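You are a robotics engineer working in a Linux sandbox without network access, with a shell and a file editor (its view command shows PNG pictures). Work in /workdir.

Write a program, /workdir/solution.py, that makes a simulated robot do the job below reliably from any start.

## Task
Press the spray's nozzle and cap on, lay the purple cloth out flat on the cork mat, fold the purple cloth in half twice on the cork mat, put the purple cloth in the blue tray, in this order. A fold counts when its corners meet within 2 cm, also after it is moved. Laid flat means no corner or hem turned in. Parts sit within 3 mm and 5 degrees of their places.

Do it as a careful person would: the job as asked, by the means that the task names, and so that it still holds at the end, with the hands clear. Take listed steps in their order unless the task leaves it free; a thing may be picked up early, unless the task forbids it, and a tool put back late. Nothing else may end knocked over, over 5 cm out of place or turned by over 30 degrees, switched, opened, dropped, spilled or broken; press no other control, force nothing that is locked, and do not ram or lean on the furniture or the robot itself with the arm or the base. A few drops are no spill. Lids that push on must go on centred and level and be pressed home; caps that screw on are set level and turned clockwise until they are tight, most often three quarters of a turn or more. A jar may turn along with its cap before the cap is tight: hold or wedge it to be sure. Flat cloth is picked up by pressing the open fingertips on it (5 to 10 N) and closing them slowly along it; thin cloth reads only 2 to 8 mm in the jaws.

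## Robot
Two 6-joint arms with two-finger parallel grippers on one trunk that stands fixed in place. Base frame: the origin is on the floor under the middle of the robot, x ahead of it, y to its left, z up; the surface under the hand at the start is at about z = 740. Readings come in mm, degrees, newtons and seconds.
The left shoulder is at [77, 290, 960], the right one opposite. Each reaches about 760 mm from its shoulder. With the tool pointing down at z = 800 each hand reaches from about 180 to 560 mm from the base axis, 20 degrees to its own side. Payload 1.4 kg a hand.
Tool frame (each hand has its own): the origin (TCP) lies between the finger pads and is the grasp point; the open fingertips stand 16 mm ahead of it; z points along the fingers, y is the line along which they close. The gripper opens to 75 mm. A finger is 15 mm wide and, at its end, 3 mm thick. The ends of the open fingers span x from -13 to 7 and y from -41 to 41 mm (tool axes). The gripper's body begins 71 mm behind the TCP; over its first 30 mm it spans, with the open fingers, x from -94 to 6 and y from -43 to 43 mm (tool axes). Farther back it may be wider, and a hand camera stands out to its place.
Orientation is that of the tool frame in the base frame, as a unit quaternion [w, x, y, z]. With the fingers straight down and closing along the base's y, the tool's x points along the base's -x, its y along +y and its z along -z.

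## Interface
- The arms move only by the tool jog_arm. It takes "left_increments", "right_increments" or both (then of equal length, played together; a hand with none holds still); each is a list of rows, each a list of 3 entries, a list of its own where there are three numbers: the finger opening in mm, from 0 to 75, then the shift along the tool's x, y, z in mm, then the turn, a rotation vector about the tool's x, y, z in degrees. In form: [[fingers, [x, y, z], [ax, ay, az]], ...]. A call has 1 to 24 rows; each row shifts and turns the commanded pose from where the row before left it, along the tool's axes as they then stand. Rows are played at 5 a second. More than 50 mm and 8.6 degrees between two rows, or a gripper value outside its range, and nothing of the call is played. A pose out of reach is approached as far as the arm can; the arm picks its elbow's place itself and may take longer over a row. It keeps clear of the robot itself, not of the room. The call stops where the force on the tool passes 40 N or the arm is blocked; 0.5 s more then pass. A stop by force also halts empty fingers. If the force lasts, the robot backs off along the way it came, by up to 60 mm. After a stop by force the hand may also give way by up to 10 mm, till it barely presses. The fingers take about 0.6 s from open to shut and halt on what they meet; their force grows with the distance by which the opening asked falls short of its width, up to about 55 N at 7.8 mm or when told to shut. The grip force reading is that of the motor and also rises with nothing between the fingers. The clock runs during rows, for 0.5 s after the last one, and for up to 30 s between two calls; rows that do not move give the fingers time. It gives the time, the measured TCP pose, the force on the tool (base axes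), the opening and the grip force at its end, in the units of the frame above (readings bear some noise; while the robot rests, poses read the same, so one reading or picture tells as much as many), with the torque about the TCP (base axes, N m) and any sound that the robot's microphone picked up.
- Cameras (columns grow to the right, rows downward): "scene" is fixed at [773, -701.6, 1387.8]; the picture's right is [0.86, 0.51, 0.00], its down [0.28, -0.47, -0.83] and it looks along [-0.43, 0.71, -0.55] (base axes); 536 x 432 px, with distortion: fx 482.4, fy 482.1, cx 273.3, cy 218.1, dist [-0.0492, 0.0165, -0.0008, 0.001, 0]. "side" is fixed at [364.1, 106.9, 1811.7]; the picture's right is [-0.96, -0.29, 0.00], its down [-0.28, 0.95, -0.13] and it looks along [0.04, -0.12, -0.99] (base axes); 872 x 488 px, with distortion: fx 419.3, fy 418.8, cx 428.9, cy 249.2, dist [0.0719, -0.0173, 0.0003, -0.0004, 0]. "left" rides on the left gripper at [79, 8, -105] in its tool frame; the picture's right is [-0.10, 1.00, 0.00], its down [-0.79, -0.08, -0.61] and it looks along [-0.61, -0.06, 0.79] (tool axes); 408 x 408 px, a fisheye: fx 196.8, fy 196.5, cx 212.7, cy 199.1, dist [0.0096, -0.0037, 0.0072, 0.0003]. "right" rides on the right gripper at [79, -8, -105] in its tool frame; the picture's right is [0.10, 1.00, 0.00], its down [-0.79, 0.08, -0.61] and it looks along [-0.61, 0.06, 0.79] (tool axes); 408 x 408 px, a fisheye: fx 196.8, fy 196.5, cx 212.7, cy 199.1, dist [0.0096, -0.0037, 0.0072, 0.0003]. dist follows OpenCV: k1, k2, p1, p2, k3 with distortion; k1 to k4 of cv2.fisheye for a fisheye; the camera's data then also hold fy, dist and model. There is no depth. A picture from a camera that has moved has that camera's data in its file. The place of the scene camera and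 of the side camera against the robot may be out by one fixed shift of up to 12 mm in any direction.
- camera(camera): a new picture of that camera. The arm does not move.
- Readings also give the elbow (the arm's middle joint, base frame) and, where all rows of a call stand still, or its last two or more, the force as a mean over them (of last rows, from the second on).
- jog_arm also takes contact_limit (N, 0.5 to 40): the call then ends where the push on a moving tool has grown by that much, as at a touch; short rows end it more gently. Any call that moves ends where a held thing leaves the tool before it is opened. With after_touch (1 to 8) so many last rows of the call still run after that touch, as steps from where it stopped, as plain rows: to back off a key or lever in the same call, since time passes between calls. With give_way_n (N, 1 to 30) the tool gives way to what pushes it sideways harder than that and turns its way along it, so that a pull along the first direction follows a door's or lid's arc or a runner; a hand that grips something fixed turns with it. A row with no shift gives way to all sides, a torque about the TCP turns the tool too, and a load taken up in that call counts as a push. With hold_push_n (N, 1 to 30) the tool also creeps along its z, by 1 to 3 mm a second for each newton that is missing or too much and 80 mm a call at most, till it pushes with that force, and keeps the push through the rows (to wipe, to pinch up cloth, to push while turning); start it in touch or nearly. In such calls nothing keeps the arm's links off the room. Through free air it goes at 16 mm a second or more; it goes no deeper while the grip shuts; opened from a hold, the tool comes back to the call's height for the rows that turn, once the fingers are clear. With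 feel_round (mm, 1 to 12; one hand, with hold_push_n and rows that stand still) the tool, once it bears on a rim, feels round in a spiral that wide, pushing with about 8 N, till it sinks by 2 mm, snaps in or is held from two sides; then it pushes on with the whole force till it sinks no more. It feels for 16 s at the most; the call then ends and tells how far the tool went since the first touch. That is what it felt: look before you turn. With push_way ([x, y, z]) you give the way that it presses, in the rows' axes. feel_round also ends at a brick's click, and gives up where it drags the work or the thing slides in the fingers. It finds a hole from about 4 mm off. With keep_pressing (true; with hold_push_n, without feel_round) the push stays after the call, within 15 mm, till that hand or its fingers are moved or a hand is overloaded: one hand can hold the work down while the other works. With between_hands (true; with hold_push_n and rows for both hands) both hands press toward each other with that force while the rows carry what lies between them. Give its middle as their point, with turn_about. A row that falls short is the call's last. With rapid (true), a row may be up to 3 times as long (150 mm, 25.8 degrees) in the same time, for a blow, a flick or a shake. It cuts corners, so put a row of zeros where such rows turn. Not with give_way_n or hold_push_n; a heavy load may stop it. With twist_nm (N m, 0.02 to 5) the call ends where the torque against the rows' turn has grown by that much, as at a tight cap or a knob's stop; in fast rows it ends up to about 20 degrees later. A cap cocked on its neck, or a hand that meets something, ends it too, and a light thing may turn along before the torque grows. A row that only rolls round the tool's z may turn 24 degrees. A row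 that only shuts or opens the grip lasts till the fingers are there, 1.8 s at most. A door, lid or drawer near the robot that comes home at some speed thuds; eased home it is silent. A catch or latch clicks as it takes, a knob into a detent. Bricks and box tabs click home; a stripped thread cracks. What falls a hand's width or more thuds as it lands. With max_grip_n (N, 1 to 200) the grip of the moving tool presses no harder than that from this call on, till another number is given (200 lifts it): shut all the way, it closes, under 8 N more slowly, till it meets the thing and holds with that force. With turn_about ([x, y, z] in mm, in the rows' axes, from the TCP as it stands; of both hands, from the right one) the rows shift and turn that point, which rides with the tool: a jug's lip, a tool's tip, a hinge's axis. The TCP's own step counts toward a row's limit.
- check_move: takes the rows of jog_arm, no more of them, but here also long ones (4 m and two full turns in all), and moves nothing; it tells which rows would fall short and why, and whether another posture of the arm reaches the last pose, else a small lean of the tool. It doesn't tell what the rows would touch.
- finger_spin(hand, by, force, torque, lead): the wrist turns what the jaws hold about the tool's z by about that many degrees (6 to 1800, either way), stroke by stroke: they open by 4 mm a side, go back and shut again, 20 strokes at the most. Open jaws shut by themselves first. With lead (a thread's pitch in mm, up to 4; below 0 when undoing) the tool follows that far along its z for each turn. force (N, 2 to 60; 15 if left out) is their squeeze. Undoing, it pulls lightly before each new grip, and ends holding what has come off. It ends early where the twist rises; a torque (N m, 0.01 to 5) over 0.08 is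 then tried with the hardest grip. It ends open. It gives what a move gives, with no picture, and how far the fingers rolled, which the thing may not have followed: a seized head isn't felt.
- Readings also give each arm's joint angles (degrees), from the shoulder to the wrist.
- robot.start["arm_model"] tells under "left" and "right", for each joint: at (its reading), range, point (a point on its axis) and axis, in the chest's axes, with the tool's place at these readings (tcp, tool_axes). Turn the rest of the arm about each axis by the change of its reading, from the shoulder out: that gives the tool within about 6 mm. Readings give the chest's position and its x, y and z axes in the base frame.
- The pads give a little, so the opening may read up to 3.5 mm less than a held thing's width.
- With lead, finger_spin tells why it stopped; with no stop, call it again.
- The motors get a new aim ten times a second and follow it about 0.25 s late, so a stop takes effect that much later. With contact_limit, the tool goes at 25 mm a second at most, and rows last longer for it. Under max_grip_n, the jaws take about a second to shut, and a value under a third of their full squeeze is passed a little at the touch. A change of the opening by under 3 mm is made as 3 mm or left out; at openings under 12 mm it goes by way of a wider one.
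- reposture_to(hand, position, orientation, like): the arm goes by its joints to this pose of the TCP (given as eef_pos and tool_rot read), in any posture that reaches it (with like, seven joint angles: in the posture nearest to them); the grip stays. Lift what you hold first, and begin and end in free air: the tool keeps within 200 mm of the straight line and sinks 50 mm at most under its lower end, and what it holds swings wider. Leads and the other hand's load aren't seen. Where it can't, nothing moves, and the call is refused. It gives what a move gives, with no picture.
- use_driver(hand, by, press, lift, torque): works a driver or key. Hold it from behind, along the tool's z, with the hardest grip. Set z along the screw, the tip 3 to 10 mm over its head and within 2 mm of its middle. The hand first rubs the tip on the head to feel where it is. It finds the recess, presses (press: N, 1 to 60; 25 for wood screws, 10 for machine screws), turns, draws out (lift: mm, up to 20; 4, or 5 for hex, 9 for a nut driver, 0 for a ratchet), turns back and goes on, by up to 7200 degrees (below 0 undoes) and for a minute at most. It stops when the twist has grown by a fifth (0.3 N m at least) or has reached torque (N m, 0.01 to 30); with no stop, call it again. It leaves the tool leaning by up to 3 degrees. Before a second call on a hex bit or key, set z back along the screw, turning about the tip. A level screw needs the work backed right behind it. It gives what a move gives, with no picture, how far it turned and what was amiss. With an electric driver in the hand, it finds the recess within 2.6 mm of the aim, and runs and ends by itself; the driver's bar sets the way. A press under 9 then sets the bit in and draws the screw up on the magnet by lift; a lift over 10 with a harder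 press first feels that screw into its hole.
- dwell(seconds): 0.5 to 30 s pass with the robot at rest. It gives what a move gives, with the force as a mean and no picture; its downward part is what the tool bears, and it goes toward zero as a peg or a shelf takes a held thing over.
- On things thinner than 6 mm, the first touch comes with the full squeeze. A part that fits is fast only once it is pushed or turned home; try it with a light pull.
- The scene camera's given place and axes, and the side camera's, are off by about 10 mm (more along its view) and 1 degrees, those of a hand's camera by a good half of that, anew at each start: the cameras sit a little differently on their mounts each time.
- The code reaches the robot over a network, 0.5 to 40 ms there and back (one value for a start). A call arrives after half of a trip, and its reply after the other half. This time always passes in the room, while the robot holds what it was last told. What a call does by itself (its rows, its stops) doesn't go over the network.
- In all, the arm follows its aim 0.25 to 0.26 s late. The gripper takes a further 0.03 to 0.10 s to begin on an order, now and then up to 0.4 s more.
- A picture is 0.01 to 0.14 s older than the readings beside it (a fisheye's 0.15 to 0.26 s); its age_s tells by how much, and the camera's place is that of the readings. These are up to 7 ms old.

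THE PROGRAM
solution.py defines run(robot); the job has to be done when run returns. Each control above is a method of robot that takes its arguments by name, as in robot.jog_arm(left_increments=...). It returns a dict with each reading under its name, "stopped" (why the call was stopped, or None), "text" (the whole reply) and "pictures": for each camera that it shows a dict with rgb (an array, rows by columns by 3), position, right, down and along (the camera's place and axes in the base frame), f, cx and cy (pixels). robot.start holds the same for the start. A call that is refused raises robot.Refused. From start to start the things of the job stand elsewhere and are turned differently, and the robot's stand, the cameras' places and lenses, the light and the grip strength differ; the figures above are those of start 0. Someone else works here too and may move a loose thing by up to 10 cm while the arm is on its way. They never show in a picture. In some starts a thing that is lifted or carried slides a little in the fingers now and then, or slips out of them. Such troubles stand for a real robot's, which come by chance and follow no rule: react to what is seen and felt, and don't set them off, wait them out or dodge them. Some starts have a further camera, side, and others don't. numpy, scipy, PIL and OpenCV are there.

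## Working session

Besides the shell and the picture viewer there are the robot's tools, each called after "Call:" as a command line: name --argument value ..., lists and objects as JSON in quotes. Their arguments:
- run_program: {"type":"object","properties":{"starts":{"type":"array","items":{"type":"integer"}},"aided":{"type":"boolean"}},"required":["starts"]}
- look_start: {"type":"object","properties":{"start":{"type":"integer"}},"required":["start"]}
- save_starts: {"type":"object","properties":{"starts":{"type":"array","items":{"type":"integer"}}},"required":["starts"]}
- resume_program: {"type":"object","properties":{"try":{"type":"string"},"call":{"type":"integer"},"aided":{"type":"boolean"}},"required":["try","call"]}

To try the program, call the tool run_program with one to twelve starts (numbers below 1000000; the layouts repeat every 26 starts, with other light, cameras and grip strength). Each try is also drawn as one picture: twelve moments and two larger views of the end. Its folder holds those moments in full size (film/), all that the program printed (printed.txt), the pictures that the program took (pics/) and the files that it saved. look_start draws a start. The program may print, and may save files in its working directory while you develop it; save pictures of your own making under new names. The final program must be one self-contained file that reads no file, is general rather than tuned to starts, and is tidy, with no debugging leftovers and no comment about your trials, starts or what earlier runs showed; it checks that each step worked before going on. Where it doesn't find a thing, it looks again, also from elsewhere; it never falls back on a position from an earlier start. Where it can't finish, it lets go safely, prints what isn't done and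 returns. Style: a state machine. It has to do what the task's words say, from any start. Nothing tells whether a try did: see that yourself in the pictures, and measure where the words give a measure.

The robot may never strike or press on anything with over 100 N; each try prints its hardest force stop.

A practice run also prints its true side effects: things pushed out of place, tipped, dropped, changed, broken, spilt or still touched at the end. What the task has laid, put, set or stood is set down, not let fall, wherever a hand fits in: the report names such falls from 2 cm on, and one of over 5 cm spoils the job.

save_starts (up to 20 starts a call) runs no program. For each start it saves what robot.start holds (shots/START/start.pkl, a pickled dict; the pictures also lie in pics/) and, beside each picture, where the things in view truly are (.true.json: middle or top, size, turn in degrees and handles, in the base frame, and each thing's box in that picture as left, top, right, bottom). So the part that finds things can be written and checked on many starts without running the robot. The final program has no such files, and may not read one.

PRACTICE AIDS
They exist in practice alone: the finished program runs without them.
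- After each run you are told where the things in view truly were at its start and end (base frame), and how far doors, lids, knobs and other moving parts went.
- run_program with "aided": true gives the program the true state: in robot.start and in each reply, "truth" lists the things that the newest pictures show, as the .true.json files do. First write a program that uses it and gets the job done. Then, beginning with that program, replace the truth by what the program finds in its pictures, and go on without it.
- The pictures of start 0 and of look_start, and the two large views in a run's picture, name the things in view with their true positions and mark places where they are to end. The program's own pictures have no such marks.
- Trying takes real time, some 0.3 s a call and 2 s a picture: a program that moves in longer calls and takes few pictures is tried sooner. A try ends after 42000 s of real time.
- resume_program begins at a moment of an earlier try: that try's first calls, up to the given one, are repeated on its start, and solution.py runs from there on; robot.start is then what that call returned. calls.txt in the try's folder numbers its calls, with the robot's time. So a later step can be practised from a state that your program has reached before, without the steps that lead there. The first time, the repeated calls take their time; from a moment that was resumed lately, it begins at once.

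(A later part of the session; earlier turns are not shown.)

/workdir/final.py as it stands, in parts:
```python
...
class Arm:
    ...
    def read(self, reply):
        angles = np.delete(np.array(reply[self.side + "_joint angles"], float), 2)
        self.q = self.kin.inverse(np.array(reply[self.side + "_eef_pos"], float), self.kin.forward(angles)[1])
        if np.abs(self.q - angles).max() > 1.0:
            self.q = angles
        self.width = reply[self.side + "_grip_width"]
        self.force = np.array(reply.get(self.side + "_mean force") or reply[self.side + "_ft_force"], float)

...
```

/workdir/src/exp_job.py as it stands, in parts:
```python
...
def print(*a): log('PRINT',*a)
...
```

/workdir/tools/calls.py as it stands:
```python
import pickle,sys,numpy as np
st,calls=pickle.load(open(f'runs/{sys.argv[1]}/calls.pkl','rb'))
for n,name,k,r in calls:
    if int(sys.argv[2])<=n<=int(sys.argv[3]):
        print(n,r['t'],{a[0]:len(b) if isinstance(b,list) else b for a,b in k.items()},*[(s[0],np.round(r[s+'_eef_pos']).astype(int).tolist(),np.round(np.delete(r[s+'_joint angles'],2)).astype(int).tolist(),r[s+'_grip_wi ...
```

```bash
cd /workdir; awk -F'[][]' '$2>=699 && $2<=742' runs/143_start90/dev.txt | cut -c1-200; python3 tools/calls.py 143_start90 703 742 | cut -c1-230; awk -F'[][]' '$2>=715 && $2<=747' runs/143_start92/dev.txt | cut -c1-200; python3 tools/calls.py 143_start92 721 747 | cut -c1-230; for x in 143_start82:568:586 142_start45:894:910 142_start42:675:690 141_start76:90:120 140_start66:840:861 140_start59:512:535; do IFS=: read a b c <<< $x; echo $x; awk -F'[][]' -v b=$b -v c=$c '$2>=b && $2<=c' runs/$a/dev.txt | grep "hover l\|laid\|taken"| cut -c1-200; done
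```

```text
[699] STATE look_at_cloth 939.3
[703]    QUAD look area 0.28 sides [198.5 145.3 159.8 143.3] gaps [20.3 17.7  4.8  8.2] wob 17.8
[703]    TRUE look 0.3 top 762.0 sides [ 3. 69.  6. 69.] z [3. 5. 4. 6.]
[703] STATE spread_cloth 942.6
[703]    choose 67 [(0, 24), (3, 122)]
[707]    hover left (-105, 45) 0.0
[708]    hover right (44, 35) 0.0
[712]    pinch [('l', [-14.6, -0.1, 1.3], 2.9, np.float64(6.7)), ('r', [18.8, 1.9, 0.4], 2.4, np.float64(18.8))]
[722] TEXT right hand out of reach, approached as far as the arm can: row 1 (row 1: joint 4 at its end (1 is at the shoulder); short by 7.0 mm and 0.0 degrees)
[724] TEXT right hand out of reach, approached as far as the arm can: row 1 (row 1: joint 4 at its end (1 is at the shoulder); short by 7.0 mm and 0.0 degrees)
[726] TEXT right hand out of reach, approached as far as the arm can: row 1 (row 1: joint 4 at its end (1 is at the shoulder); short by 7.0 mm and 0.0 degrees)
[728] TEXT right hand out of reach, approached as far as the arm can: row 1 (row 1: joint 4 at its end (1 is at the shoulder); short by 7.0 mm and 0.0 degrees)
[730] TEXT right hand out of reach, approached as far as the arm can: row 1 (row 1: joint 4 at its end (1 is at the shoulder); short by 7.0 mm and 0.0 degrees)
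[731]    tension 2.7 278 333
[735]    laid 1.0 -100.44 122.67 325.47 [((-7, 47), (-4, 47, -2), (-7, 45)), ((145, 37), (123, 23, -15), (127, -10))] 94
[739] STATE look_at_cloth 1009.0
704 947.7 {'l': 12, 'r': 12} ('l', [473, -123, 875], [38, 73, 17, 67, 51, -61], 74.9, [-1, 0, 1]) ('r', [300, -112, 874], [36, -7, 140, 13, 85, -7], 74.9, [1, 0, -1])  
705 948.7 {'l': 2, 'r': 2} ('l', [465, -120, 823], [38, 71, 34, 56, 50, -62], 74.9, [2, -1, 0]) ('r', [302, -111, 832], [36, 0, 146, -1, 85, -7], 74.9, [1, -1, 0])  
706 949.7 {'l': 2} ('l', [467, -121, 824], [38, 70, 35, 54, 50, -62], 74.9, [3, -2, 0])  
709 951.6 {'l': 5, 'r': 5} ('l', [469, -119, 775], [38, 71, 44, 43, 50, -62], 43.9, [-2, 0, -1]) ('r', [300, -112, 774], [36, 13, 152, -21, 85, -7], 43.7, [0, 1, 1])  
710 952.6 {'l': 2, 'r': 2} ('l', [468, -121, 774], [38, 72, 44, 43, 49, -62], 43.9, [-1, 0, 1]) ('r', [299, -109, 775], [37, 13, 152, -21, 85, -7], 43.7, [1, 0, 0])  
711 956.5 {'l': 17, 'h': 7.0, 'p': 3, 'm': 200.0} ('l', [452, -126, 763], [39, 67, 57, 31, 47, -62], 2.9, [2, 2, 7])  
712 960.5 {'r': 17, 'h': 7.0, 'p': 3, 'm': 200.0} ('r', [320, -106, 763], [34, 19, 149, -26, 83, -9], 2.4, [-7, -4, 19])  
713 967.1 {'l': 23, 'r': 23} ('l', [381, 47, 1082], [47, 7, 82, 54, 119, 26], 2.6, [-1, 1, -1]) ('r', [392, -69, 1072], [20, 17, 72, 78, 40, -95], 2.4, [-1, -1, -2])  
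714 968.3 {'l': 3, 'r': 3} ('l', [379, 56, 1079], [47, 6, 82, 55, 120, 27], 2.6, [0, -1, 1]) ('r', [391, -74, 1072], [20, 17, 71, 80, 39, -97], 2.4, [1, 0, 0])  
715 969.5 {'l': 3, 'r': 3} ('l', [378, 64, 1079], [46, 5, 84, 55, 120, 27], 2.6, [0, -1, 2]) ('r', [391, -81, 1072], [19, 17, 71, 81, 39, -98], 2.4, [-1, 1, -1])  
716 970.6 {'l': 3, 'r': 3} ('l', [379, 71, 1078], [45, 4, 85, 54, 120, 26], 2.6, [1, -1, 0]) ('r', [391, -86, 1071], [18, 17, 72, 82, 39, -100], 2.4, [0, -1, -2])  
717 971.8 {'l': 3, 'r': 3} ('l', [379, 77, 1079], [45, 3, 86, 54, 120, 25], 2.6, [1, -1, 0]) ('r', [391, -92, 1071], [17, 17, 72, 84, 39, -101], 2.4, [0, 0, 0])  
718 973.0 {'l': 3, 'r': 3} ('l', [379, 83, 1079], [44, 2, 87, 54, 119, 25], 2.6, [1, -2, 2]) ('r', [391, -99, 1071], [16, 17, 72, 85, 39, -103], 2.4, [-2, 0, -1])  
719 974.1 {'l': 3, 'r': 3} ('l', [378, 89, 1079], [43, 1, 88, 53, 118, 24], 2.6, [1, -1, 0]) ('r', [391, -104, 1071], [15, 17, 72, 86, 39, -104], 2.4, [0, -1, 0])  
720 975.3 {'l': 3, 'r': 3} ('l', [378, 95, 1080], [42, 0, 89, 53, 118, 23], 2.6, [0, -2, 1]) ('r', [391, -111, 1071], [14, 17, 71, 88, 39, -106], 2.4, [0, -1, 1])  
721 976.4 {'l': 3, 'r': 3} ('l', [378, 100, 1080], [42, -1, 90, 53, 118, 23], 2.6, [0, -2, 0]) ('r', [390, -116, 1069], [13, 17, 72, 88, 38, -107], 2.4, [2, 0, 1])  
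722 977.2 {'l': 3, 'r': 3} ('l', [378, 106, 1080], [41, -2, 91, 52, 117, 22], 2.6, [1, -1, 0]) ('r', [390, -116, 1070], [13, 17, 72, 88, 38, -107], 2.4, [2, 1, 0])  
723 978.5 {'l': 3, 'r': 3} ('l', [377, 112, 1080], [40, -2, 92, 52, 116, 21], 2.6, [0, -1, 1]) ('r', [388, -121, 1068], [12, 16, 73, 88, 38, -107], 2.4, [2, 0, 1])  
724 979.3 {'l': 3, 'r': 3} ('l', [378, 119, 1081], [39, -3, 93, 52, 116, 20], 2.6, [0, -1, 2]) ('r', [388, -121, 1068], [12, 16, 73, 88, 38, -107], 2.4, [2, 0, 1])  
725 980.4 {'l': 3, 'r': 3} ('l', [377, 124, 1081], [38, -4, 94, 52, 116, 20], 2.6, [1, -1, 2]) ('r', [387, -126, 1067], [12, 15, 74, 88, 39, -108], 2.4, [2, 1, 1])  
726 981.2 {'l': 3, 'r': 3} ('l', [377, 130, 1081], [38, -5, 94, 52, 115, 19], 2.9, [0, -2, 1]) ('r', [387, -126, 1067], [12, 15, 74, 88, 39, -108], 2.4, [2, 0, 1])  
727 982.3 {'l': 3, 'r': 3} ('l', [378, 134, 1082], [36, -6, 95, 51, 114, 18], 2.9, [2, -1, 0]) ('r', [388, -131, 1066], [11, 15, 75, 88, 38, -109], 2.4, [1, 0, 0])  
728 983.1 {'l': 3, 'r': 3} ('l', [378, 140, 1082], [36, -6, 96, 51, 114, 18], 2.9, [1, -2, 1]) ('r', [388, -130, 1067], [11, 15, 75, 88, 38, -109], 2.4, [1, 1, 0])  
729 984.2 {'l': 3, 'r': 3} ('l', [378, 144, 1083], [35, -7, 96, 50, 113, 17], 2.9, [1, -2, 0]) ('r', [386, -134, 1066], [10, 14, 77, 88, 38, -110], 2.4, [0, 2, 0])  
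730 985.0 {'l': 3, 'r': 3} ('l', [378, 149, 1083], [34, -8, 97, 50, 112, 16], 2.9, [1, -3, 1]) ('r', [386, -133, 1066], [10, 14, 77, 88, 37, -110], 2.4, [0, 2, 0])  
731 986.1 {'l': 3, 'r': 3} ('l', [378, 151, 1084], [33, -9, 98, 49, 111, 16], 2.9, [1, -3, 0]) ('r', [388, -135, 1067], [10, 14, 77, 88, 37, -111], 2.4, [0, 2, 0])  
732 986.9 {'l': 1, 'r': 1} ('l', [378, 149, 1084], [33, -9, 98, 49, 111, 16], 2.9, [0, 0, -1]) ('r', [388, -134, 1068], [10, 14, 77, 88, 37, -111], 2.4, [0, 2, -1])  
733 989.6 {'l': 8, 'r': 8} ('l', [231, 145, 1076], [62, -26, 108, 69, 127, 42], 2.9, [1, -1, 0]) ('r', [232, -127, 1057], [36, -36, 120, 59, 63, -82], 2.4, [0, 0, 2])  
734 996.6 {'l': 24, 'r': 24} ('l', [564, 149, 811], [19, 39, 104, -9, 98, 7], 2.9, [-1, -7, 0]) ('r', [577, -154, 814], [12, 56, 60, 55, 63, -107], 2.4, [-3, 6, -1])  
735 997.5 {'l': 2, 'r': 2} ('l', [577, 150, 776], [18, 46, 101, -13, 97, 6], 2.9, [-2, -6, 0]) ('r', [591, -154, 781], [11, 63, 55, 53, 63, -107], 2.4, [-3, 7, 0])  
736 999.3 {'l': 5, 'r': 5} ('l', [582, 152, 779], [17, 46, 99, -11, 95, 5], 2.9, [-1, -6, 0]) ('r', [599, -139, 774], [22, 71, 41, 61, 94, -106], 2.4, [-4, 6, 2])  
737 1003.3 {'l': 17, 'h': 4.0, 'p': 3, 'm': 200.0} ('l', [581, 182, 758], [14, 48, 100, -13, 94, 2], 44.4, [-2, -4, 4])  
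738 1007.2 {'r': 17, 'h': 4.0, 'p': 3, 'm': 200.0} ('r', [613, -181, 762], [20, 79, 30, 67, 101, -107], 43.7, [-5, 0, 6])  
739 1009.0 {'l': 6, 'r': 6} ('l', [582, 193, 824], [14, 39, 98, -2, 97, 0], 44.4, [0, 0, -1]) ('r', [609, -186, 821], [19, 77, 20, 80, 101, -107], 43.9, [0, 0, -1])  
740 1012.6 {'l': 15, 'r': 15} ('l', [409, 125, 1004], [28, 16, 80, 62, 94, 0], 74.9, [0, 0, 0]) ('r', [401, -174, 1008], [20, 11, 87, 62, 88, -7], 74.9, [1, 0, 0])  
741 1013.5 {'l': 2} ('l', [406, 126, 1004], [28, 16, 80, 63, 94, 0], 74.9, [-1, 0, 0])  
[715] FAILED the fingers did not get the cloth 
[715] STATE recover 1071.5
[717] STATE look_at_cloth 1075.3
[721]    QUAD look area 0.35 sides [155.5 407.8 242.4 102.8] gaps [10.5 29.4 43.   0.6] wob 15.3
[721]    TRUE look 0.34 top 781.0 sides [200. 200. 241. 116.] z [4. 1. 1. 4.]
[721] STATE spread_cloth 1078.5
[721]    choose 46 [(2, 57), (0, 20)]
[725]    hover left (-37, 45) 0.0
[726]    hover right (0, 25) 0.0
[730]    pinch [('l', [12.5, -17.5, -0.9], 3.1, np.float64(7.2)), ('r', [8.5, 14.2, -1.3], 8.1, np.float64(6.9))]
[736]    tension 3.7 259 279
[740]    laid 1.0 -6.02 226.98 270.15 [((-34, 49), (-32, 49, 1), (-29, 50)), ((6, 27), (4, 26, 4), (7, 25))] 13
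[744] STATE look_at_cloth 1128.4
722 1082.5 {'l': 9, 'r': 9} ('l', [651, 48, 872], [21, 66, 36, 36, 78, -10], 75.0, [-3, 2, 0]) ('r', [643, -208, 885], [10, 66, 26, 58, 94, 8], 75.0, [-2, 0, -1])  
723 1083.4 {'l': 2, 'r': 2} ('l', [652, 45, 830], [21, 67, 43, 27, 78, -10], 75.0, [1, 0, 0]) ('r', [634, -210, 832], [10, 65, 40, 48, 95, 8], 75.0, [4, 1, -1])  
724 1084.3 {'l': 2} ('l', [655, 44, 831], [21, 67, 44, 26, 78, -10], 75.0, [-3, 2, 1])  
727 1086.3 {'l': 5, 'r': 5} ('l', [650, 47, 776], [21, 69, 53, 14, 78, -11], 44.0, [-2, 1, 1]) ('r', [635, -207, 784], [10, 65, 52, 35, 95, 8], 44.0, [0, 0, 0])  
728 1087.2 {'l': 2, 'r': 2} ('l', [653, 48, 774], [21, 70, 52, 14, 78, -11], 44.0, [-3, 1, 0]) ('r', [637, -211, 782], [10, 65, 52, 34, 96, 8], 44.0, [-4, 0, 1])  
729 1091.1 {'l': 17, 'h': 7.0, 'p': 3, 'm': 200.0} ('l', [668, 28, 762], [22, 74, 47, 9, 79, -12], 3.1, [-3, 4, 7])  
730 1095.0 {'r': 17, 'h': 7.0, 'p': 3, 'm': 200.0} ('r', [648, -197, 771], [12, 69, 47, 34, 98, 9], 8.1, [-4, -3, 7])  
731 1099.5 {'l': 16, 'r': 16} ('l', [510, 61, 1074], [27, 23, 64, 46, 86, -4], 3.1, [1, 0, -1]) ('r', [506, -167, 1079], [15, 30, 47, 72, 88, 12], 2.8, [0, 1, 0])  
732 1100.6 {'l': 3, 'r': 3} ('l', [509, 68, 1074], [26, 23, 65, 47, 86, -4], 3.1, [2, -2, 1]) ('r', [503, -170, 1079], [14, 29, 47, 72, 87, 11], 2.8, [3, 1, 2])  
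733 1101.8 {'l': 3, 'r': 3} ('l', [509, 73, 1074], [26, 22, 65, 47, 85, -4], 3.1, [0, -3, 1]) ('r', [502, -173, 1080], [13, 29, 48, 72, 86, 11], 2.8, [3, 1, 2])  
734 1102.9 {'l': 3, 'r': 3} ('l', [510, 77, 1076], [25, 22, 66, 47, 84, -4], 3.1, [2, -3, 1]) ('r', [502, -176, 1081], [13, 29, 48, 72, 85, 11], 3.1, [0, 2, 0])  
735 1104.0 {'l': 3, 'r': 3} ('l', [507, 80, 1075], [24, 21, 66, 47, 83, -4], 3.1, [1, -3, 0]) ('r', [501, -179, 1082], [12, 28, 48, 72, 84, 10], 3.1, [-1, 2, 0])  
736 1105.2 {'l': 3, 'r': 3} ('l', [508, 82, 1076], [24, 21, 67, 46, 82, -5], 3.1, [1, -4, 1]) ('r', [502, -181, 1083], [12, 28, 48, 72, 83, 10], 3.1, [-1, 3, 0])  
737 1106.0 {'l': 1, 'r': 1} ('l', [507, 79, 1075], [24, 21, 67, 46, 82, -5], 3.1, [-1, -3, -1]) ('r', [503, -177, 1086], [12, 28, 47, 72, 84, 10], 3.1, [0, 2, 1])  
738 1109.4 {'l': 10, 'r': 10} ('l', [256, 75, 1087], [58, -16, 101, 57, 109, 14], 3.1, [0, -1, -1]) ('r', [249, -165, 1078], [40, -20, 100, 74, 104, 30], 3.1, [1, 1, 0])  
739 1116.1 {'l': 24, 'r': 24} ('l', [607, 108, 841], [17, 44, 89, -3, 80, -10], 3.1, [-1, -5, 0]) ('r', [612, -162, 845], [14, 54, 60, 35, 92, 8], 3.1, [-3, 6, -1])  
740 1117.4 {'l': 4, 'r': 4} ('l', [629, 111, 774], [16, 56, 81, -6, 79, -10], 3.1, [-2, -5, 0]) ('r', [632, -160, 784], [14, 65, 52, 33, 92, 8], 3.1, [-3, 5, 1])  
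741 1118.8 {'l': 1, 'r': 1} ('l', [631, 113, 773], [16, 56, 83, -9, 79, -10], 3.1, [1, -5, 0]) ('r', [638, -156, 783], [15, 68, 47, 35, 94, 6], 3.1, [1, 4, 4])  
742 1122.7 {'l': 17, 'h': 4.0, 'p': 3, 'm': 200.0} ('l', [651, 134, 763], [13, 60, 80, -12, 78, -11], 43.4, [-4, -4, 5])  
743 1126.7 {'r': 17, 'h': 4.0, 'p': 3, 'm': 200.0} ('r', [636, -197, 771], [12, 68, 49, 35, 97, 2], 44.2, [-1, 1, 9])  
744 1128.4 {'l': 6, 'r': 6} ('l', [649, 142, 816], [13, 53, 78, 0, 80, -12], 44.0, [0, 1, -1]) ('r', [638, -199, 833], [12, 64, 42, 45, 98, 2], 44.2, [0, 0, -1])  
745 1130.9 {'l': 10, 'r': 10} ('l', [427, 70, 1004], [32, 28, 64, 68, 93, 7], 75.0, [0, -1, 0]) ('r', [417, -218, 1013], [14, 7, 91, 57, 90, -11], 75.0, [1, 1, 1])  
746 1131.8 {'l': 2} ('l', [423, 74, 1003], [32, 28, 64, 69, 93, 8], 75.0, [0, 0, 0])  
143_start82:568:586
[568]     taken l w1.8 (-12, 46, -2) 2:[-1,-4,7] r w2.1 (4, 19, 2) 
[580]    laid 1.0 -19.81 253.24 329.28 [((6, 46), (8, 46, -4), (7, 45)), ((24, 19), (-5, 29, 3), (-7, 30))] 52
142_start45:894:910
[894]     taken l w1.9 (-1, 17, -2) 1:[0,-18,4] r w1.9 (44, 12, 1) 3:[-16,44,20]
[904]    laid 1.0 -14.7 272.71 324.78 [((12, 17), (16, 14, -12), (14, 25)), ((59, 12), (58, 13, 1), (59, 15))] 30
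142_start42:675:690
[675]     taken l w2.0 (-47, 25, -1) 2:[-9,45,8] r w2.2 (16, -2, 1) 0:[20,43,11]
[684]    laid 1.0 -19.1 285.04 325.33 [((-28, 25), (-27, 25, -2), (-29, 25)), ((35, -2), (36, 14, -10), (29, 15))] 37
141_start76:90:120
[90]     taken l w1.6 (16, 13, -2) 0:[-6,-28,-11] r w2.0 (33, 44, 1) 2:[-9,-8,-10]
[114]    laid 1.0 17.34 176.99 328.04 [((0, 13), (0, 20, -3), (0, 15)), ((16, 44), (13, 35, 4), (14, 35))] 23
140_start66:840:861
[840]     taken l w2.0 (-12, 30, 1) 1:[-3,7,-3] r w2.0 (5, 31, 2) 2:[-10,-3,-1]
[855]    laid 1.0 6.69 249.42 306.01 [((-19, 30), (-17, 30, -1), (-14, 30)), ((-1, 31), (-3, 30, 6), (0, 30))] 17
140_start59:512:535
[512]     taken l w2.0 (37, 12, -1) 0:[-1,2,0] r w1.6 (3, 13, 1) 2:[39,39,19]
[529]    laid 1.0 -2.33 246.49 328.1 [((39, 12), (40, 11, -2), (37, 15)), ((5, 13), (4, 13, 3), (7, 15))] 18
```

```bash
cd /workdir; sed -n 1,110p src/plan.py
```

```text
# ---------------------------------------------------------------- choosing postures

PAD = vec(2.0, 0.0, 16.0)
HAND_BALLS = np.array([[-14, 20, -25, 14], [-40, 22, -55, 20], [-76, 34, -90, 22], [-20, 34, -90, 22],
                       [-26, 72, -118, 18], [-66, 58, -118, 18]], float)
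HAND_BALLS = np.vstack([HAND_BALLS, HAND_BALLS * [1, -1, 1, 1],
                        [[-44, 0, -150, 48], [-52, 0, -200, 64], [40, 0, -135, 14], [80, 0, -104, 22], [84, 0, -150, 15]]])
BALL_RADII = np.concatenate([HAND_BALLS[:, 3], [40.0, 36.0, 36.0, 36.0, 50.0, 62.0]])
ARM_RADII = BALL_RADII + np.concatenate([np.zeros(len(HAND_BALLS)), [34.0, 22.0, 8.0, 0.0, 0.0, 0.0]])
FINGER_BALLS = np.array([[-2, 0, 14], [-2, 30, 6], [-2, -30, 6], [-10, 30, -25], [-10, -30, -25]], float)
CHEST_X, CHEST_TOP = 165.0, 960.0
# Room round the mat that is not the job's (low and high corner): wall, parts board, repair stand, leaflet.
KEEP_OUT = np.array([[[-900, 510, 0], [900, 900, 2000]], [[-85, -500, 0], [135, -328, 757]],
                     [[-85, -900, 0], [135, -500, 782]], [[162, -900, 0], [360, -353, 1005]]], float)
YAWS, TILTS = (grid.ravel() for grid in np.meshgrid(np.arange(-180.0, 180.0, 7.5), np.arange(-20.0, 76.0, 5.0)))
POSTURES = tool_axes(YAWS, TILTS)
EASINGS = np.array([from_rotvec([x, y, 0.0]) @ rot(2, z) for x in range(-70, 71, 10) for y in range(-70, 71, 10)
                    for z in (-90, -65, -45, -30, -15, 0, 15, 30, 45, 65, 90) if np.hypot(x, y) < 75.0])


def angle_between(a, b):
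    return np.degrees(np.arccos(np.clip(((a * b).sum((-1, -2)) - 1.0) / 2.0, -1.0, 1.0)))


def halfway(a, b):
    """The postures midway between others."""
    left, _, right = np.linalg.svd(a + b)
    return left @ right


def lowest_tip(axes):
    """How far the fingertips reach below the TCP."""
    return -axes[..., 2, 2] * 16.0 + np.maximum(-axes[..., 2, 0] * 7.0, axes[..., 2, 0] * 13.0)


def tip_pose(tip, axes, pad=PAD):
    """The pose that puts a spot of the pads over a point and the fingertips' lowest corner at its height."""
    point = tip - axes @ pad
    point[..., 2] = tip[..., 2] + lowest_tip(axes)
    return point, axes


def tip_of(pose):
    return at_height(pose[0] + pose[1] @ PAD, pose[0][2] - lowest_tip(pose[1]))


def balls(arm, point, axes):
    """Centres of balls that cover the hand and the forearm."""
    _, elbow, wrist, hand = arm.kin.chain(arm.kin.inverse(point, axes))[:4]
    links = [elbow + (wrist - elbow) * share for share in (0.0, 0.25, 0.5, 0.75, 1.0)] + [(wrist + hand) / 2]
    return np.concatenate([point[..., None, :] + HAND_BALLS[:, :3] @ np.swapaxes(axes, -1, -2), np.stack(links, -2)], -2)


def gap(first, second):
    """The least distance between two sets of balls."""
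    squares = (first ** 2).sum(-1)[..., None] + (second ** 2).sum(-1)[..., None, :] - 2.0 * first @ np.swapaxes(second, -1, -2)
    return (np.sqrt(np.abs(squares)) - ARM_RADII[:, None] - ARM_RADII).min((-1, -2))


def from_posts(points, posts):
    """The distance of points from the nearest of some upright posts."""
    room = np.full(points.shape[:-1], np.inf)
    for place, radius, top in posts.values():
        beside = np.maximum(norm(points[..., :2] - place[:2]) - radius, 0.0)
        room = np.minimum(room, np.hypot(beside, np.maximum(points[..., 2] - top, 0.0)))
    return room


def finger_room(posts, point, axes):
    """The least distance of the open fingers, and of what they may hold, from posts."""
    return from_posts(point[..., None, :] + FINGER_BALLS @ np.swapaxes(axes, -1, -2), posts).min(-1) - 18.0


def headroom(centres, rig, posts=None):
    """The least distance of balls from the bench, the chest, the room kept out of, the tray's rim and upright posts."""
    x, y, z = np.moveaxis(centres, -1, 0)
    chest = np.hypot(np.maximum(x - CHEST_X, 0.0), np.maximum(z - CHEST_TOP, 0.0))
    room = np.minimum(z - TABLE_Z, chest)
    local = np.concatenate([rig.mat.local(centres), z[..., None]], -1)
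    for low, high in KEEP_OUT:
        room = np.minimum(room, norm(np.maximum(np.maximum(low - local, local - high), 0.0)))
    if rig.tray is not None:
        room = np.minimum(room, np.hypot(np.maximum(rig.tray.beside(centres) - 3.0, 0.0), np.maximum(z - Tray.RIM, 0.0)))
    return (np.minimum(room, from_posts(centres, rig.posts if posts is None else posts)) - BALL_RADII).min(-1)


def strain(arm, point, axes, lifts=(0.0,), spare=3.0, posts=None):
    """A cost for what poses lack of reach and room, also when lifted; 1000 or more if they cannot be taken."""
    cost = 0.0
    for lift in lifts:
        margin = arm.margin(point + UP * lift, axes)
        room = headroom(balls(arm, point + UP * lift, axes), arm.rig, posts)
        cost = cost + 1000.0 * (margin < spare) + 4.0 * np.maximum(8.0 - margin, 0.0)
        cost = cost + 1000.0 * (room < 2.0) + 2.0 * np.maximum(12.0 - room, 0.0)
    return cost


def best_postures(tips, options, costs, lifts=(0.0,)):
    """The cheapest of each arm's options for its fingertips' spot that keep the arms apart, and the cost of them all."""
    arms = list(tips)
    costs = [costs[arm] + strain(arm, *tip_pose(tips[arm], options[arm]), lifts) for arm in arms]
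    order = [np.argsort(cost)[:150] for cost in costs]
    if len(arms) == 1:
        return {arms[0]: options[arms[0]][order[0][0]]}, costs[0].min()
    apart = np.inf
    for lift in {0.0, 1.7 * lifts[-1]}:
        first, second = (balls(arm, *tip_pose(tips[arm] + UP * lift, options[arm][best])) for arm, best in zip(arms, order))
        apart = np.minimum(apart, gap(first[:, None], second[None]))
```

```bash
cd /workdir; cat > /tmp/g5.py <<'E'
import glob,re,numpy as np
R=[]
for f in sorted(glob.glob('runs/1[34]*_start*/dev.txt')):
    run=int(f[5:8])
    if run<133: continue
    L=open(f).read().split('\n')
    for i,l in enumerate(L):
        m=re.search(r'\[(\d+)\]\s+QUAD (fold2|tray) area (\S+) sides \[(.*?)\] gaps \[(.*?)\] wob (\S+)',l)
        if not m: continue
        t=ap=None
        for k in L[i:i+8]:
            x=re.search(r'PILE measured.*max (\d+)',k)
            if x and t is None: t=int(x[1])
            x=re.search(r'APART (.*)',k)
            if x and ap is None: ap=x[1]
        if t is None: continue
        s=np.array(m[4].split(),float); g=np.array(m[5].split(),float)
        R.append((m[2],t,float(m[3]),float(m[6]),g.max(),s.max(),s.min(),s.max()-s.min(),ap,f[5:-8]+':'+m[1]))
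for kind in('fold2','tray'):
    G=[r for r in R if r[0]==kind and r[1]<=21]
    print(kind,len(G),'good')
    for j,n in ((2,'area'),(3,'wob'),(4,'gap'),(5,'smax'),(6,'smin'),(7,'range')): print('  ',n,np.percentile([r[j] for r in G],[0,5,50,80,90,95,100]).round(2))
for r in R:
    if r[1]>35 and r[5]<180 and r[3]<16: print(*[round(x,2) if isinstance(x,float) else x for x in r])
print()
for r in sorted(R,key=lambda r:r[1]):
    if r[0]=='tray': print(*[round(x,2) if isinstance(x,float) else x for x in r])
E
python3 /tmp/g5.py
```

```text
fold2 46 good
   area [0.24 0.24 0.26 0.26 0.27 0.27 0.27]
   wob [ 4.2   4.65  6.3   8.    9.05 10.65 14.3 ]
   gap [ 6.    6.38  9.3  11.   12.4  15.25 17.1 ]
   smax [148.9  150.02 156.5  160.   162.2  165.02 168.6 ]
   smin [134.   136.02 144.55 146.7  148.2  148.38 148.6 ]
   range [ 4.5   4.73 12.6  19.   23.3  23.47 25.6 ]
tray 18 good
   area [0.24 0.24 0.25 0.26 0.26 0.26 0.26]
   wob [5.7  5.7  7.35 8.26 8.52 8.86 9.2 ]
   gap [ 3.7   7.7  10.25 12.08 12.41 13.14 14.5 ]
   smax [152.7  152.96 158.1  162.4  162.63 162.91 164.1 ]
   smin [133.3  139.   144.65 145.48 146.23 146.46 147.4 ]
   range [ 6.5   7.94 13.55 19.02 19.96 21.49 29.4 ]
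fold2 55 0.23 9.1 8.3 155.2 135.5 19.7 [36,36] 139_start21:839
fold2 37 0.24 14.1 14.6 149.5 144.5 5.0 [29,30] 140_start64:606
fold2 142 0.24 4.3 4.5 150.1 142.8 7.3 [19,26] 140_start64:847
fold2 142 0.24 4.5 5.7 150.7 142.5 8.2 [21,28] 140_start64:868
fold2 50 0.24 7.9 11.7 153.1 136.1 17.0 [47,48] 141_start64:300
fold2 48 0.25 12.7 19.0 165.9 124.4 41.5 None 141_start64:641
fold2 48 0.26 8.3 12.5 155.1 144.3 10.8 [48,48] 141_start78:330
fold2 38 0.24 11.6 14.0 148.4 143.5 4.9 [24,26,26] 142_start31:599
tray 37 0.26 10.4 16.0 166.1 136.3 29.8 [28,31,31] 142_start31:634
fold2 42 0.25 8.5 12.1 153.8 140.0 13.8 [40,41,41] 142_start36:828
fold2 71 0.26 4.8 7.1 167.1 139.7 27.4 [17,18,19] 143_start100:746
fold2 71 0.26 3.9 6.4 167.0 139.8 27.2 [15,16,19] 143_start100:766
tray 75 0.24 9.2 13.7 156.5 143.1 13.4 [18,19,19] 143_start100:800
fold2 72 0.27 6.3 8.6 168.2 149.3 18.9 [17,24,24] 143_start100:1000
fold2 72 0.27 6.0 9.2 168.3 149.6 18.7 [16,20,20] 143_start100:1020
fold2 60 0.29 11.0 15.5 166.6 149.5 17.1 [45,46,46] 143_start85:662
fold2 78 0.28 15.8 17.5 176.7 146.5 30.2 [11,25,25] 143_start86:573
fold2 92 0.24 7.7 12.1 157.9 130.2 27.7 [4,8,20] 143_start92:462
tray 100 0.24 8.6 13.2 167.0 140.3 26.7 [16,22,22] 143_start92:496

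tray 13 0.24 7.2 10.2 154.9 142.1 12.8 [10,26] 139_start1:301
tray 13 0.26 5.7 8.5 156.9 144.9 12.0 [15,17] 140_start61:1168
tray 13 0.25 5.7 8.8 153.0 144.8 8.2 [6,15] 141_start59:886
tray 13 0.26 8.8 11.8 162.6 145.3 17.3 [13,15,22] 142_start47:899
tray 14 0.25 5.7 3.7 153.0 140.7 12.3 [27,27] 139_start18:332
tray 14 0.25 8.2 12.2 155.3 141.0 14.3 [4,8] 141_start54:895
tray 14 0.25 8.4 12.2 162.1 142.0 20.1 [11,13,13] 142_start32:456
tray 14 0.26 6.2 8.4 161.3 145.2 16.1 [13,15,21] 142_start43:883
tray 15 0.26 5.7 8.4 159.3 140.0 19.3 [6,9,9] 142_start39:721
tray 16 0.25 9.2 14.5 155.5 146.3 9.2 [15,16,16] 142_start32:667
tray 18 0.26 7.3 10.6 159.6 141.0 18.6 [11,22] 141_start72:433
tray 19 0.25 7.8 11.9 154.9 144.7 10.2 [14,15] 139_start13:510
tray 20 0.26 7.4 8.9 164.1 145.6 18.5 [18,20] 140_start61:800
tray 20 0.26 8.0 10.3 162.6 142.7 19.9 [18,20] 141_start56:353
tray 21 0.24 8.3 12.9 162.7 133.3 29.4 [23,32] 139_start17:868
tray 21 0.25 7.8 11.2 153.7 144.6 9.1 [11,17] 140_start72:865
tray 21 0.26 6.2 9.7 159.9 147.4 12.5 [15,17] 140_start76:686
tray 21 0.25 6.7 9.2 152.7 146.2 6.5 [20,21,21] 142_start27:584
tray 22 0.25 9.6 15.3 164.5 142.9 21.6 [23,24,24] 142_start29:869
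tray 23 0.25 5.6 7.9 160.1 140.2 19.9 [21,26] 139_start23:953
tray 23 0.25 5.3 6.0 154.4 143.2 11.2 [7,10] 140_start76:908
tray 23 0.24 5.3 7.6 163.7 135.6 28.1 [20,22,22] 142_start32:996
tray 24 0.27 7.4 10.7 163.4 144.7 18.7 [15,18,18] 142_start45:566
tray 27 0.26 6.3 8.5 162.2 146.3 15.9 [20,20] 139_start3:785
tray 28 0.29 7.4 10.7 176.1 145.1 31.0 [11,13,34] 142_start43:505
tray 29 0.26 5.7 8.5 159.0 143.7 15.3 [22,24] 141_start64:841
tray 31 0.28 9.5 14.1 176.9 140.3 36.6 [11,13] 141_start91:935
tray 32 0.24 8.6 12.1 153.9 141.8 12.1 [20,22] 141_start78:749
tray 32 0.26 10.2 12.2 170.6 143.7 26.9 [32,33,33] 142_start47:709
tray 33 0.25 10.4 13.0 163.7 127.7 36.0 [18,19,23] 142_start29:438
tray 37 0.26 10.4 16.0 166.1 136.3 29.8 [28,31,31] 142_start31:634
tray 72 0.28 19.1 20.1 178.3 144.8 33.5 [2,8,27] 143_start100:1055
tray 75 0.24 9.2 13.7 156.5 143.1 13.4 [18,19,19] 143_start100:800
tray 100 0.24 8.6 13.2 167.0 140.3 26.7 [16,22,22] 143_start92:496
```

```bash
cd /workdir; for r in 140 141 142 143; do python3 tools/h2.py $r | tail -1; done; grep -n "def swing" -A3 runs/142_start27/solution.py | cut -c1-400; cat tools/h2.py | cut -c1-260; grep -n "out1=" runs/140_start56/solution.py runs/141_start59/solution.py | tail -4 | cut -c1-160; grep -n "MISS" src/exp_*.py src/dev.py | cut -c1-420
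```

```text
 37 median [-7.  8. -3.  4. -3. -6.] mad [13.3  5.9  5.9 13.3  8.9  7.4] sd [16.4  6.3  6.  16.7  7.   6.5] both<=13 0.24
508.0 60 median [ -5.   0.  -1.  11. -11.  -2.] mad [0. 0. 0. 0. 0. 0.] sd [7.3 4.6 3.6 7.2 5.2 5. ] both<=13 0.18
 40 median [ 4.   6.  -6.   2.5 -2.5 -6. ] mad [8.9 6.7 7.4 9.6 6.7 5.9] sd [11.   6.3  6.3  9.4  6.3  6.9] both<=13 0.48
 37 median [-4.  9. -3.  5.  0. -6.] mad [8.9 5.9 7.4 7.4 7.4 5.9] sd [11.9  7.1  6.9 11.1  7.6  6.4] both<=13 0.32
2902:def swing(a,b,c): return [(20,65,a,-5,5,-5),(45,90,a,-20,10,-10),(70,75,b,-35,15,-15),(90,58,b,-45,20,-15),(110,50,c,-45,25,-15),(130,46,c,-35,30,-15),(150,42,.98,-22,35,-15),(168,32,.99,-8,40,-15),(180,15,1.,0,40,-15)]
2903-def draw(what,*a):
2904-    _draw(what)
2905-    if 'sw' in PAR: PAR['arc2']=swing(*dict(n=(.9,.92,.95),w=(.97,.98,.98))[PAR['sw']])
import re,glob,sys
import numpy as np
R=[]
for run in sys.argv[1:]:
  for d in sorted(glob.glob(f'runs/{run}_start*')):
    out=d.split('start')[1]+':'; n=0; e=''
    for l in open(d+'/dev.txt'):
        w=l.split()
        if 'STATE' in l:
            if w[2] in('spread_cloth','fetch_cloth','open_strip','open_square'): n+=1
            if w[2]=='fold_first': out+=f'\n    {n:2d}sp {w[0]:7s}{float(w[3]):5.0f}s'; n=0
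            if w[2]=='press_corners': out+=' P'
            if w[2]=='stow_cloth': out+=' TOW'
        if 'DRAW fold' in l: e=' '.join(str(v) for v in eval(l.split(None,3)[3]).values()); out+=' '+e
        if 'QUAD fold1' in l: s=sorted(map(float,re.search(r'sides \[([^\]]*)',l)[1].split())); out+=' S%d,%d,%d,%d'%tuple(s)
        if 'MISS1' in l: m=[eval(x) for x in re.findall(r"'(\[[^']*)'",l)]; out+=' '+str(m).replace(' ','')[1:-1]; R.append((e,*m[0],*m[1]))
        if 'APART1' in l and len(w)>3: out+=' %s%s'%('r' if w[2][0]=='-' else 'l',w[3])
        if '  lean ' in l: out+=' ^%d'%float(w[2])
        if 'APART ' in l: a=w[2]
        if 'PILE measured' in l: out+=f" {w[6]}{w[7]}{w[8]} {w[-1]}>{a}" if 'DAB' in l else ' x'
        if 'FAILED' in l: out+=' !'+'_'.join(w[2:])[:34]
        if 'DONE' in l: out+=' DONE'
    print(out+f' |{n}sp')
for e in sorted({r[0] for r in R}):
    v=np.array([r[1:] for r in R if r[0]==e]); print(e,len(v),'median',np.median(v,0),'mad',(1.48*np.median(np.abs(v-np.median(v,0)),0)).round(1),'sd',v.std(0).round(1),'both<=13',np.mean(np.maximum(np.hypot(*v[:,:2].T),np.hypot(*v[:,3:5].T))<=13).round(2))
runs/141_start59/solution.py:2841:PAR.update(out1=(-4.,14.),overs=(7.,4.),depth2=22.,inset2=18.,arc2=ARC['fast'],track=TRACK['line'])
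runs/141_start59/solution.py:2855:PAR.update(out1=(1.,1.),arc1=ARC1['high'],fall0=(22.,(9.,5.),20.),two=1.95,push6=5.)
runs/141_start59/solution.py:2888:  out1=(-6.,1.),out2=2.,back2=3.5,depth2=20.,quarter=195.,short=175.,long=35.)
runs/141_start59/solution.py:2899:PAR.update(out1=(-2.,3.),back1=-2.,back2=-2.,depth2=21.,inset2=16.,arc2=swing(.97,.98,.98),nearly=22.,meet=19.3,n7=2,short=162
src/exp_base.py:37:            LAST['m1']=max(norm(C[i]-C[j]) for i,j in prs); LAST['prs']=prs; log('   MISS1',ints(prs),[ints(C[i]-C[j]) for i,j in prs])
src/exp_base.py:41:            log('   MISS2',tag,'max',m,'first',[ints(C[i]-C[j]) for i,j in LAST['prs']],'second',[ints(C[i]-C[j]) for i,j in ((c,a),(d,b))])
```

```bash
cd /workdir; cat tools/f5.py | cut -c1-240; python3 tools/f5.py 139 140 141 142 143 > /tmp/f5.txt; python3 - <<'E'
import numpy as np
R=np.array([[float(x) for x in l.split()] for l in open('/tmp/f5.txt') if l.split() and l.split()[0].isdigit() and len(l.split())==16])
for r in (139,140,141,142,143):
    v=R[R[:,0]==r]; print(r,len(v),np.median(v,0)[1:15])
v=R[(np.abs(R[:,5:7])<35).all(1)]
for j,k in ((5,11),(6,12)):
    p=np.polyfit(v[:,k],v[:,j],1); print(j,p,np.std(v[:,j]-np.polyval(p,v[:,k])),np.std(v[:,j]))
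for lo,hi in ((-20,0),(0,5),(5,10),(10,15),(15,30)):
    w=R[(R[:,12]>=lo)&(R[:,12]<hi)]; u=w[w[:,0]<143]; print(lo,hi,len(w),np.median(w[:,6]),np.mean(np.hypot(w[:,5],w[:,6])<=14).round(2),len(u),np.mean(u[:,2]<=20).round(2))
E
```

```text
import re,glob,sys,numpy as np
R=[]
for r in sys.argv[1:]:
  for d in sorted(glob.glob(f'/workdir/runs/{r}_*')):
    lean=None;new=False
    for l in open(d+'/dev.txt'):
        if 'STATE fold_second' in l: lean=None; new=True
        m=re.search(r'   lean (\S+)',l)
        if m: lean=float(m[1])
        m=re.search(r'     down r w\S+ \((\S+), (\S+), (\S+)\)',l)
        if m and new: post=tuple(map(int,m.groups()))
        m=re.search(r'MISS1 \S+ (.*)',l)
        if m: m1=[eval(x) for x in eval(m[1])]
        m=re.search(r'MISS2 fold2 max (\d+) first (.*) second (.*)',l)
        if m and new:
            new=False
            f=[np.array(eval(x)) for x in eval(m[2])]; s=[np.array(eval(x)) for x in eval(m[3])]
            D=-s[0]; A=D-f[0]; B=-f[1]; mid=(D+A-B)/2
            R.append((int(r),post[2],int(m[1]),*mid[:2],*(D-A)[:2],*B[:2],D[2],A[2],*m1[0][:2],*m1[1][:2],int(d.split('start')[1])%26))
R=np.array(R)
print('run lean max midx midy DAx DAy Bx By Dz Az m1L m1R layout')
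for r in sorted(R.tolist()): print(*['%4d'%x for x in r])
for r in set(R[:,0]):
  for k in (R[:,1]<22,R[:,1]>=22):
    X=R[k&(R[:,0]==r)&(R[:,2]<45)]
    if len(X): print(r,len(X),np.round(X.mean(0)[1:11],1),np.round(X.std(0)[3:11],1))
139 18 [40.  22.5  0.5  6.   3.  10.   0.   1.5  9.5  6.5  5.   5.5  5.  -1. ]
140 20 [40.  26.   0.5  2.5 -1.5 11.  -2.5  3.5 11.   7.  -1.   5.   4.  -2.5]
141 22 [20.  23.5 -2.  -4.5  0.5  8.   1.   4.   8.   6.   0.   5.   2.5 -2. ]
142 20 [30.  23.5  2.5  7.5  2.  13.5  1.5  2.  11.   5.5  4.5  7.   0.   0.5]
143 20 [ 35.   71.  -60.5   6.5  10.    6.   -1.5   1.   10.    8.5  -3.    9.5
   3.    0.5]
5 [0.77404725 0.48442705] 8.28947351094837 10.44518365022258
6 [-0.49478689 13.49448193] 8.181142598631004 8.703382830948348
-20 0 12 12.5 0.5 12 0.33
0 5 22 12.0 0.36 17 0.41
5 10 38 9.5 0.47 33 0.27
10 15 17 11.0 0.41 11 0.18
15 30 11 2.0 0.55 7 0.43
```

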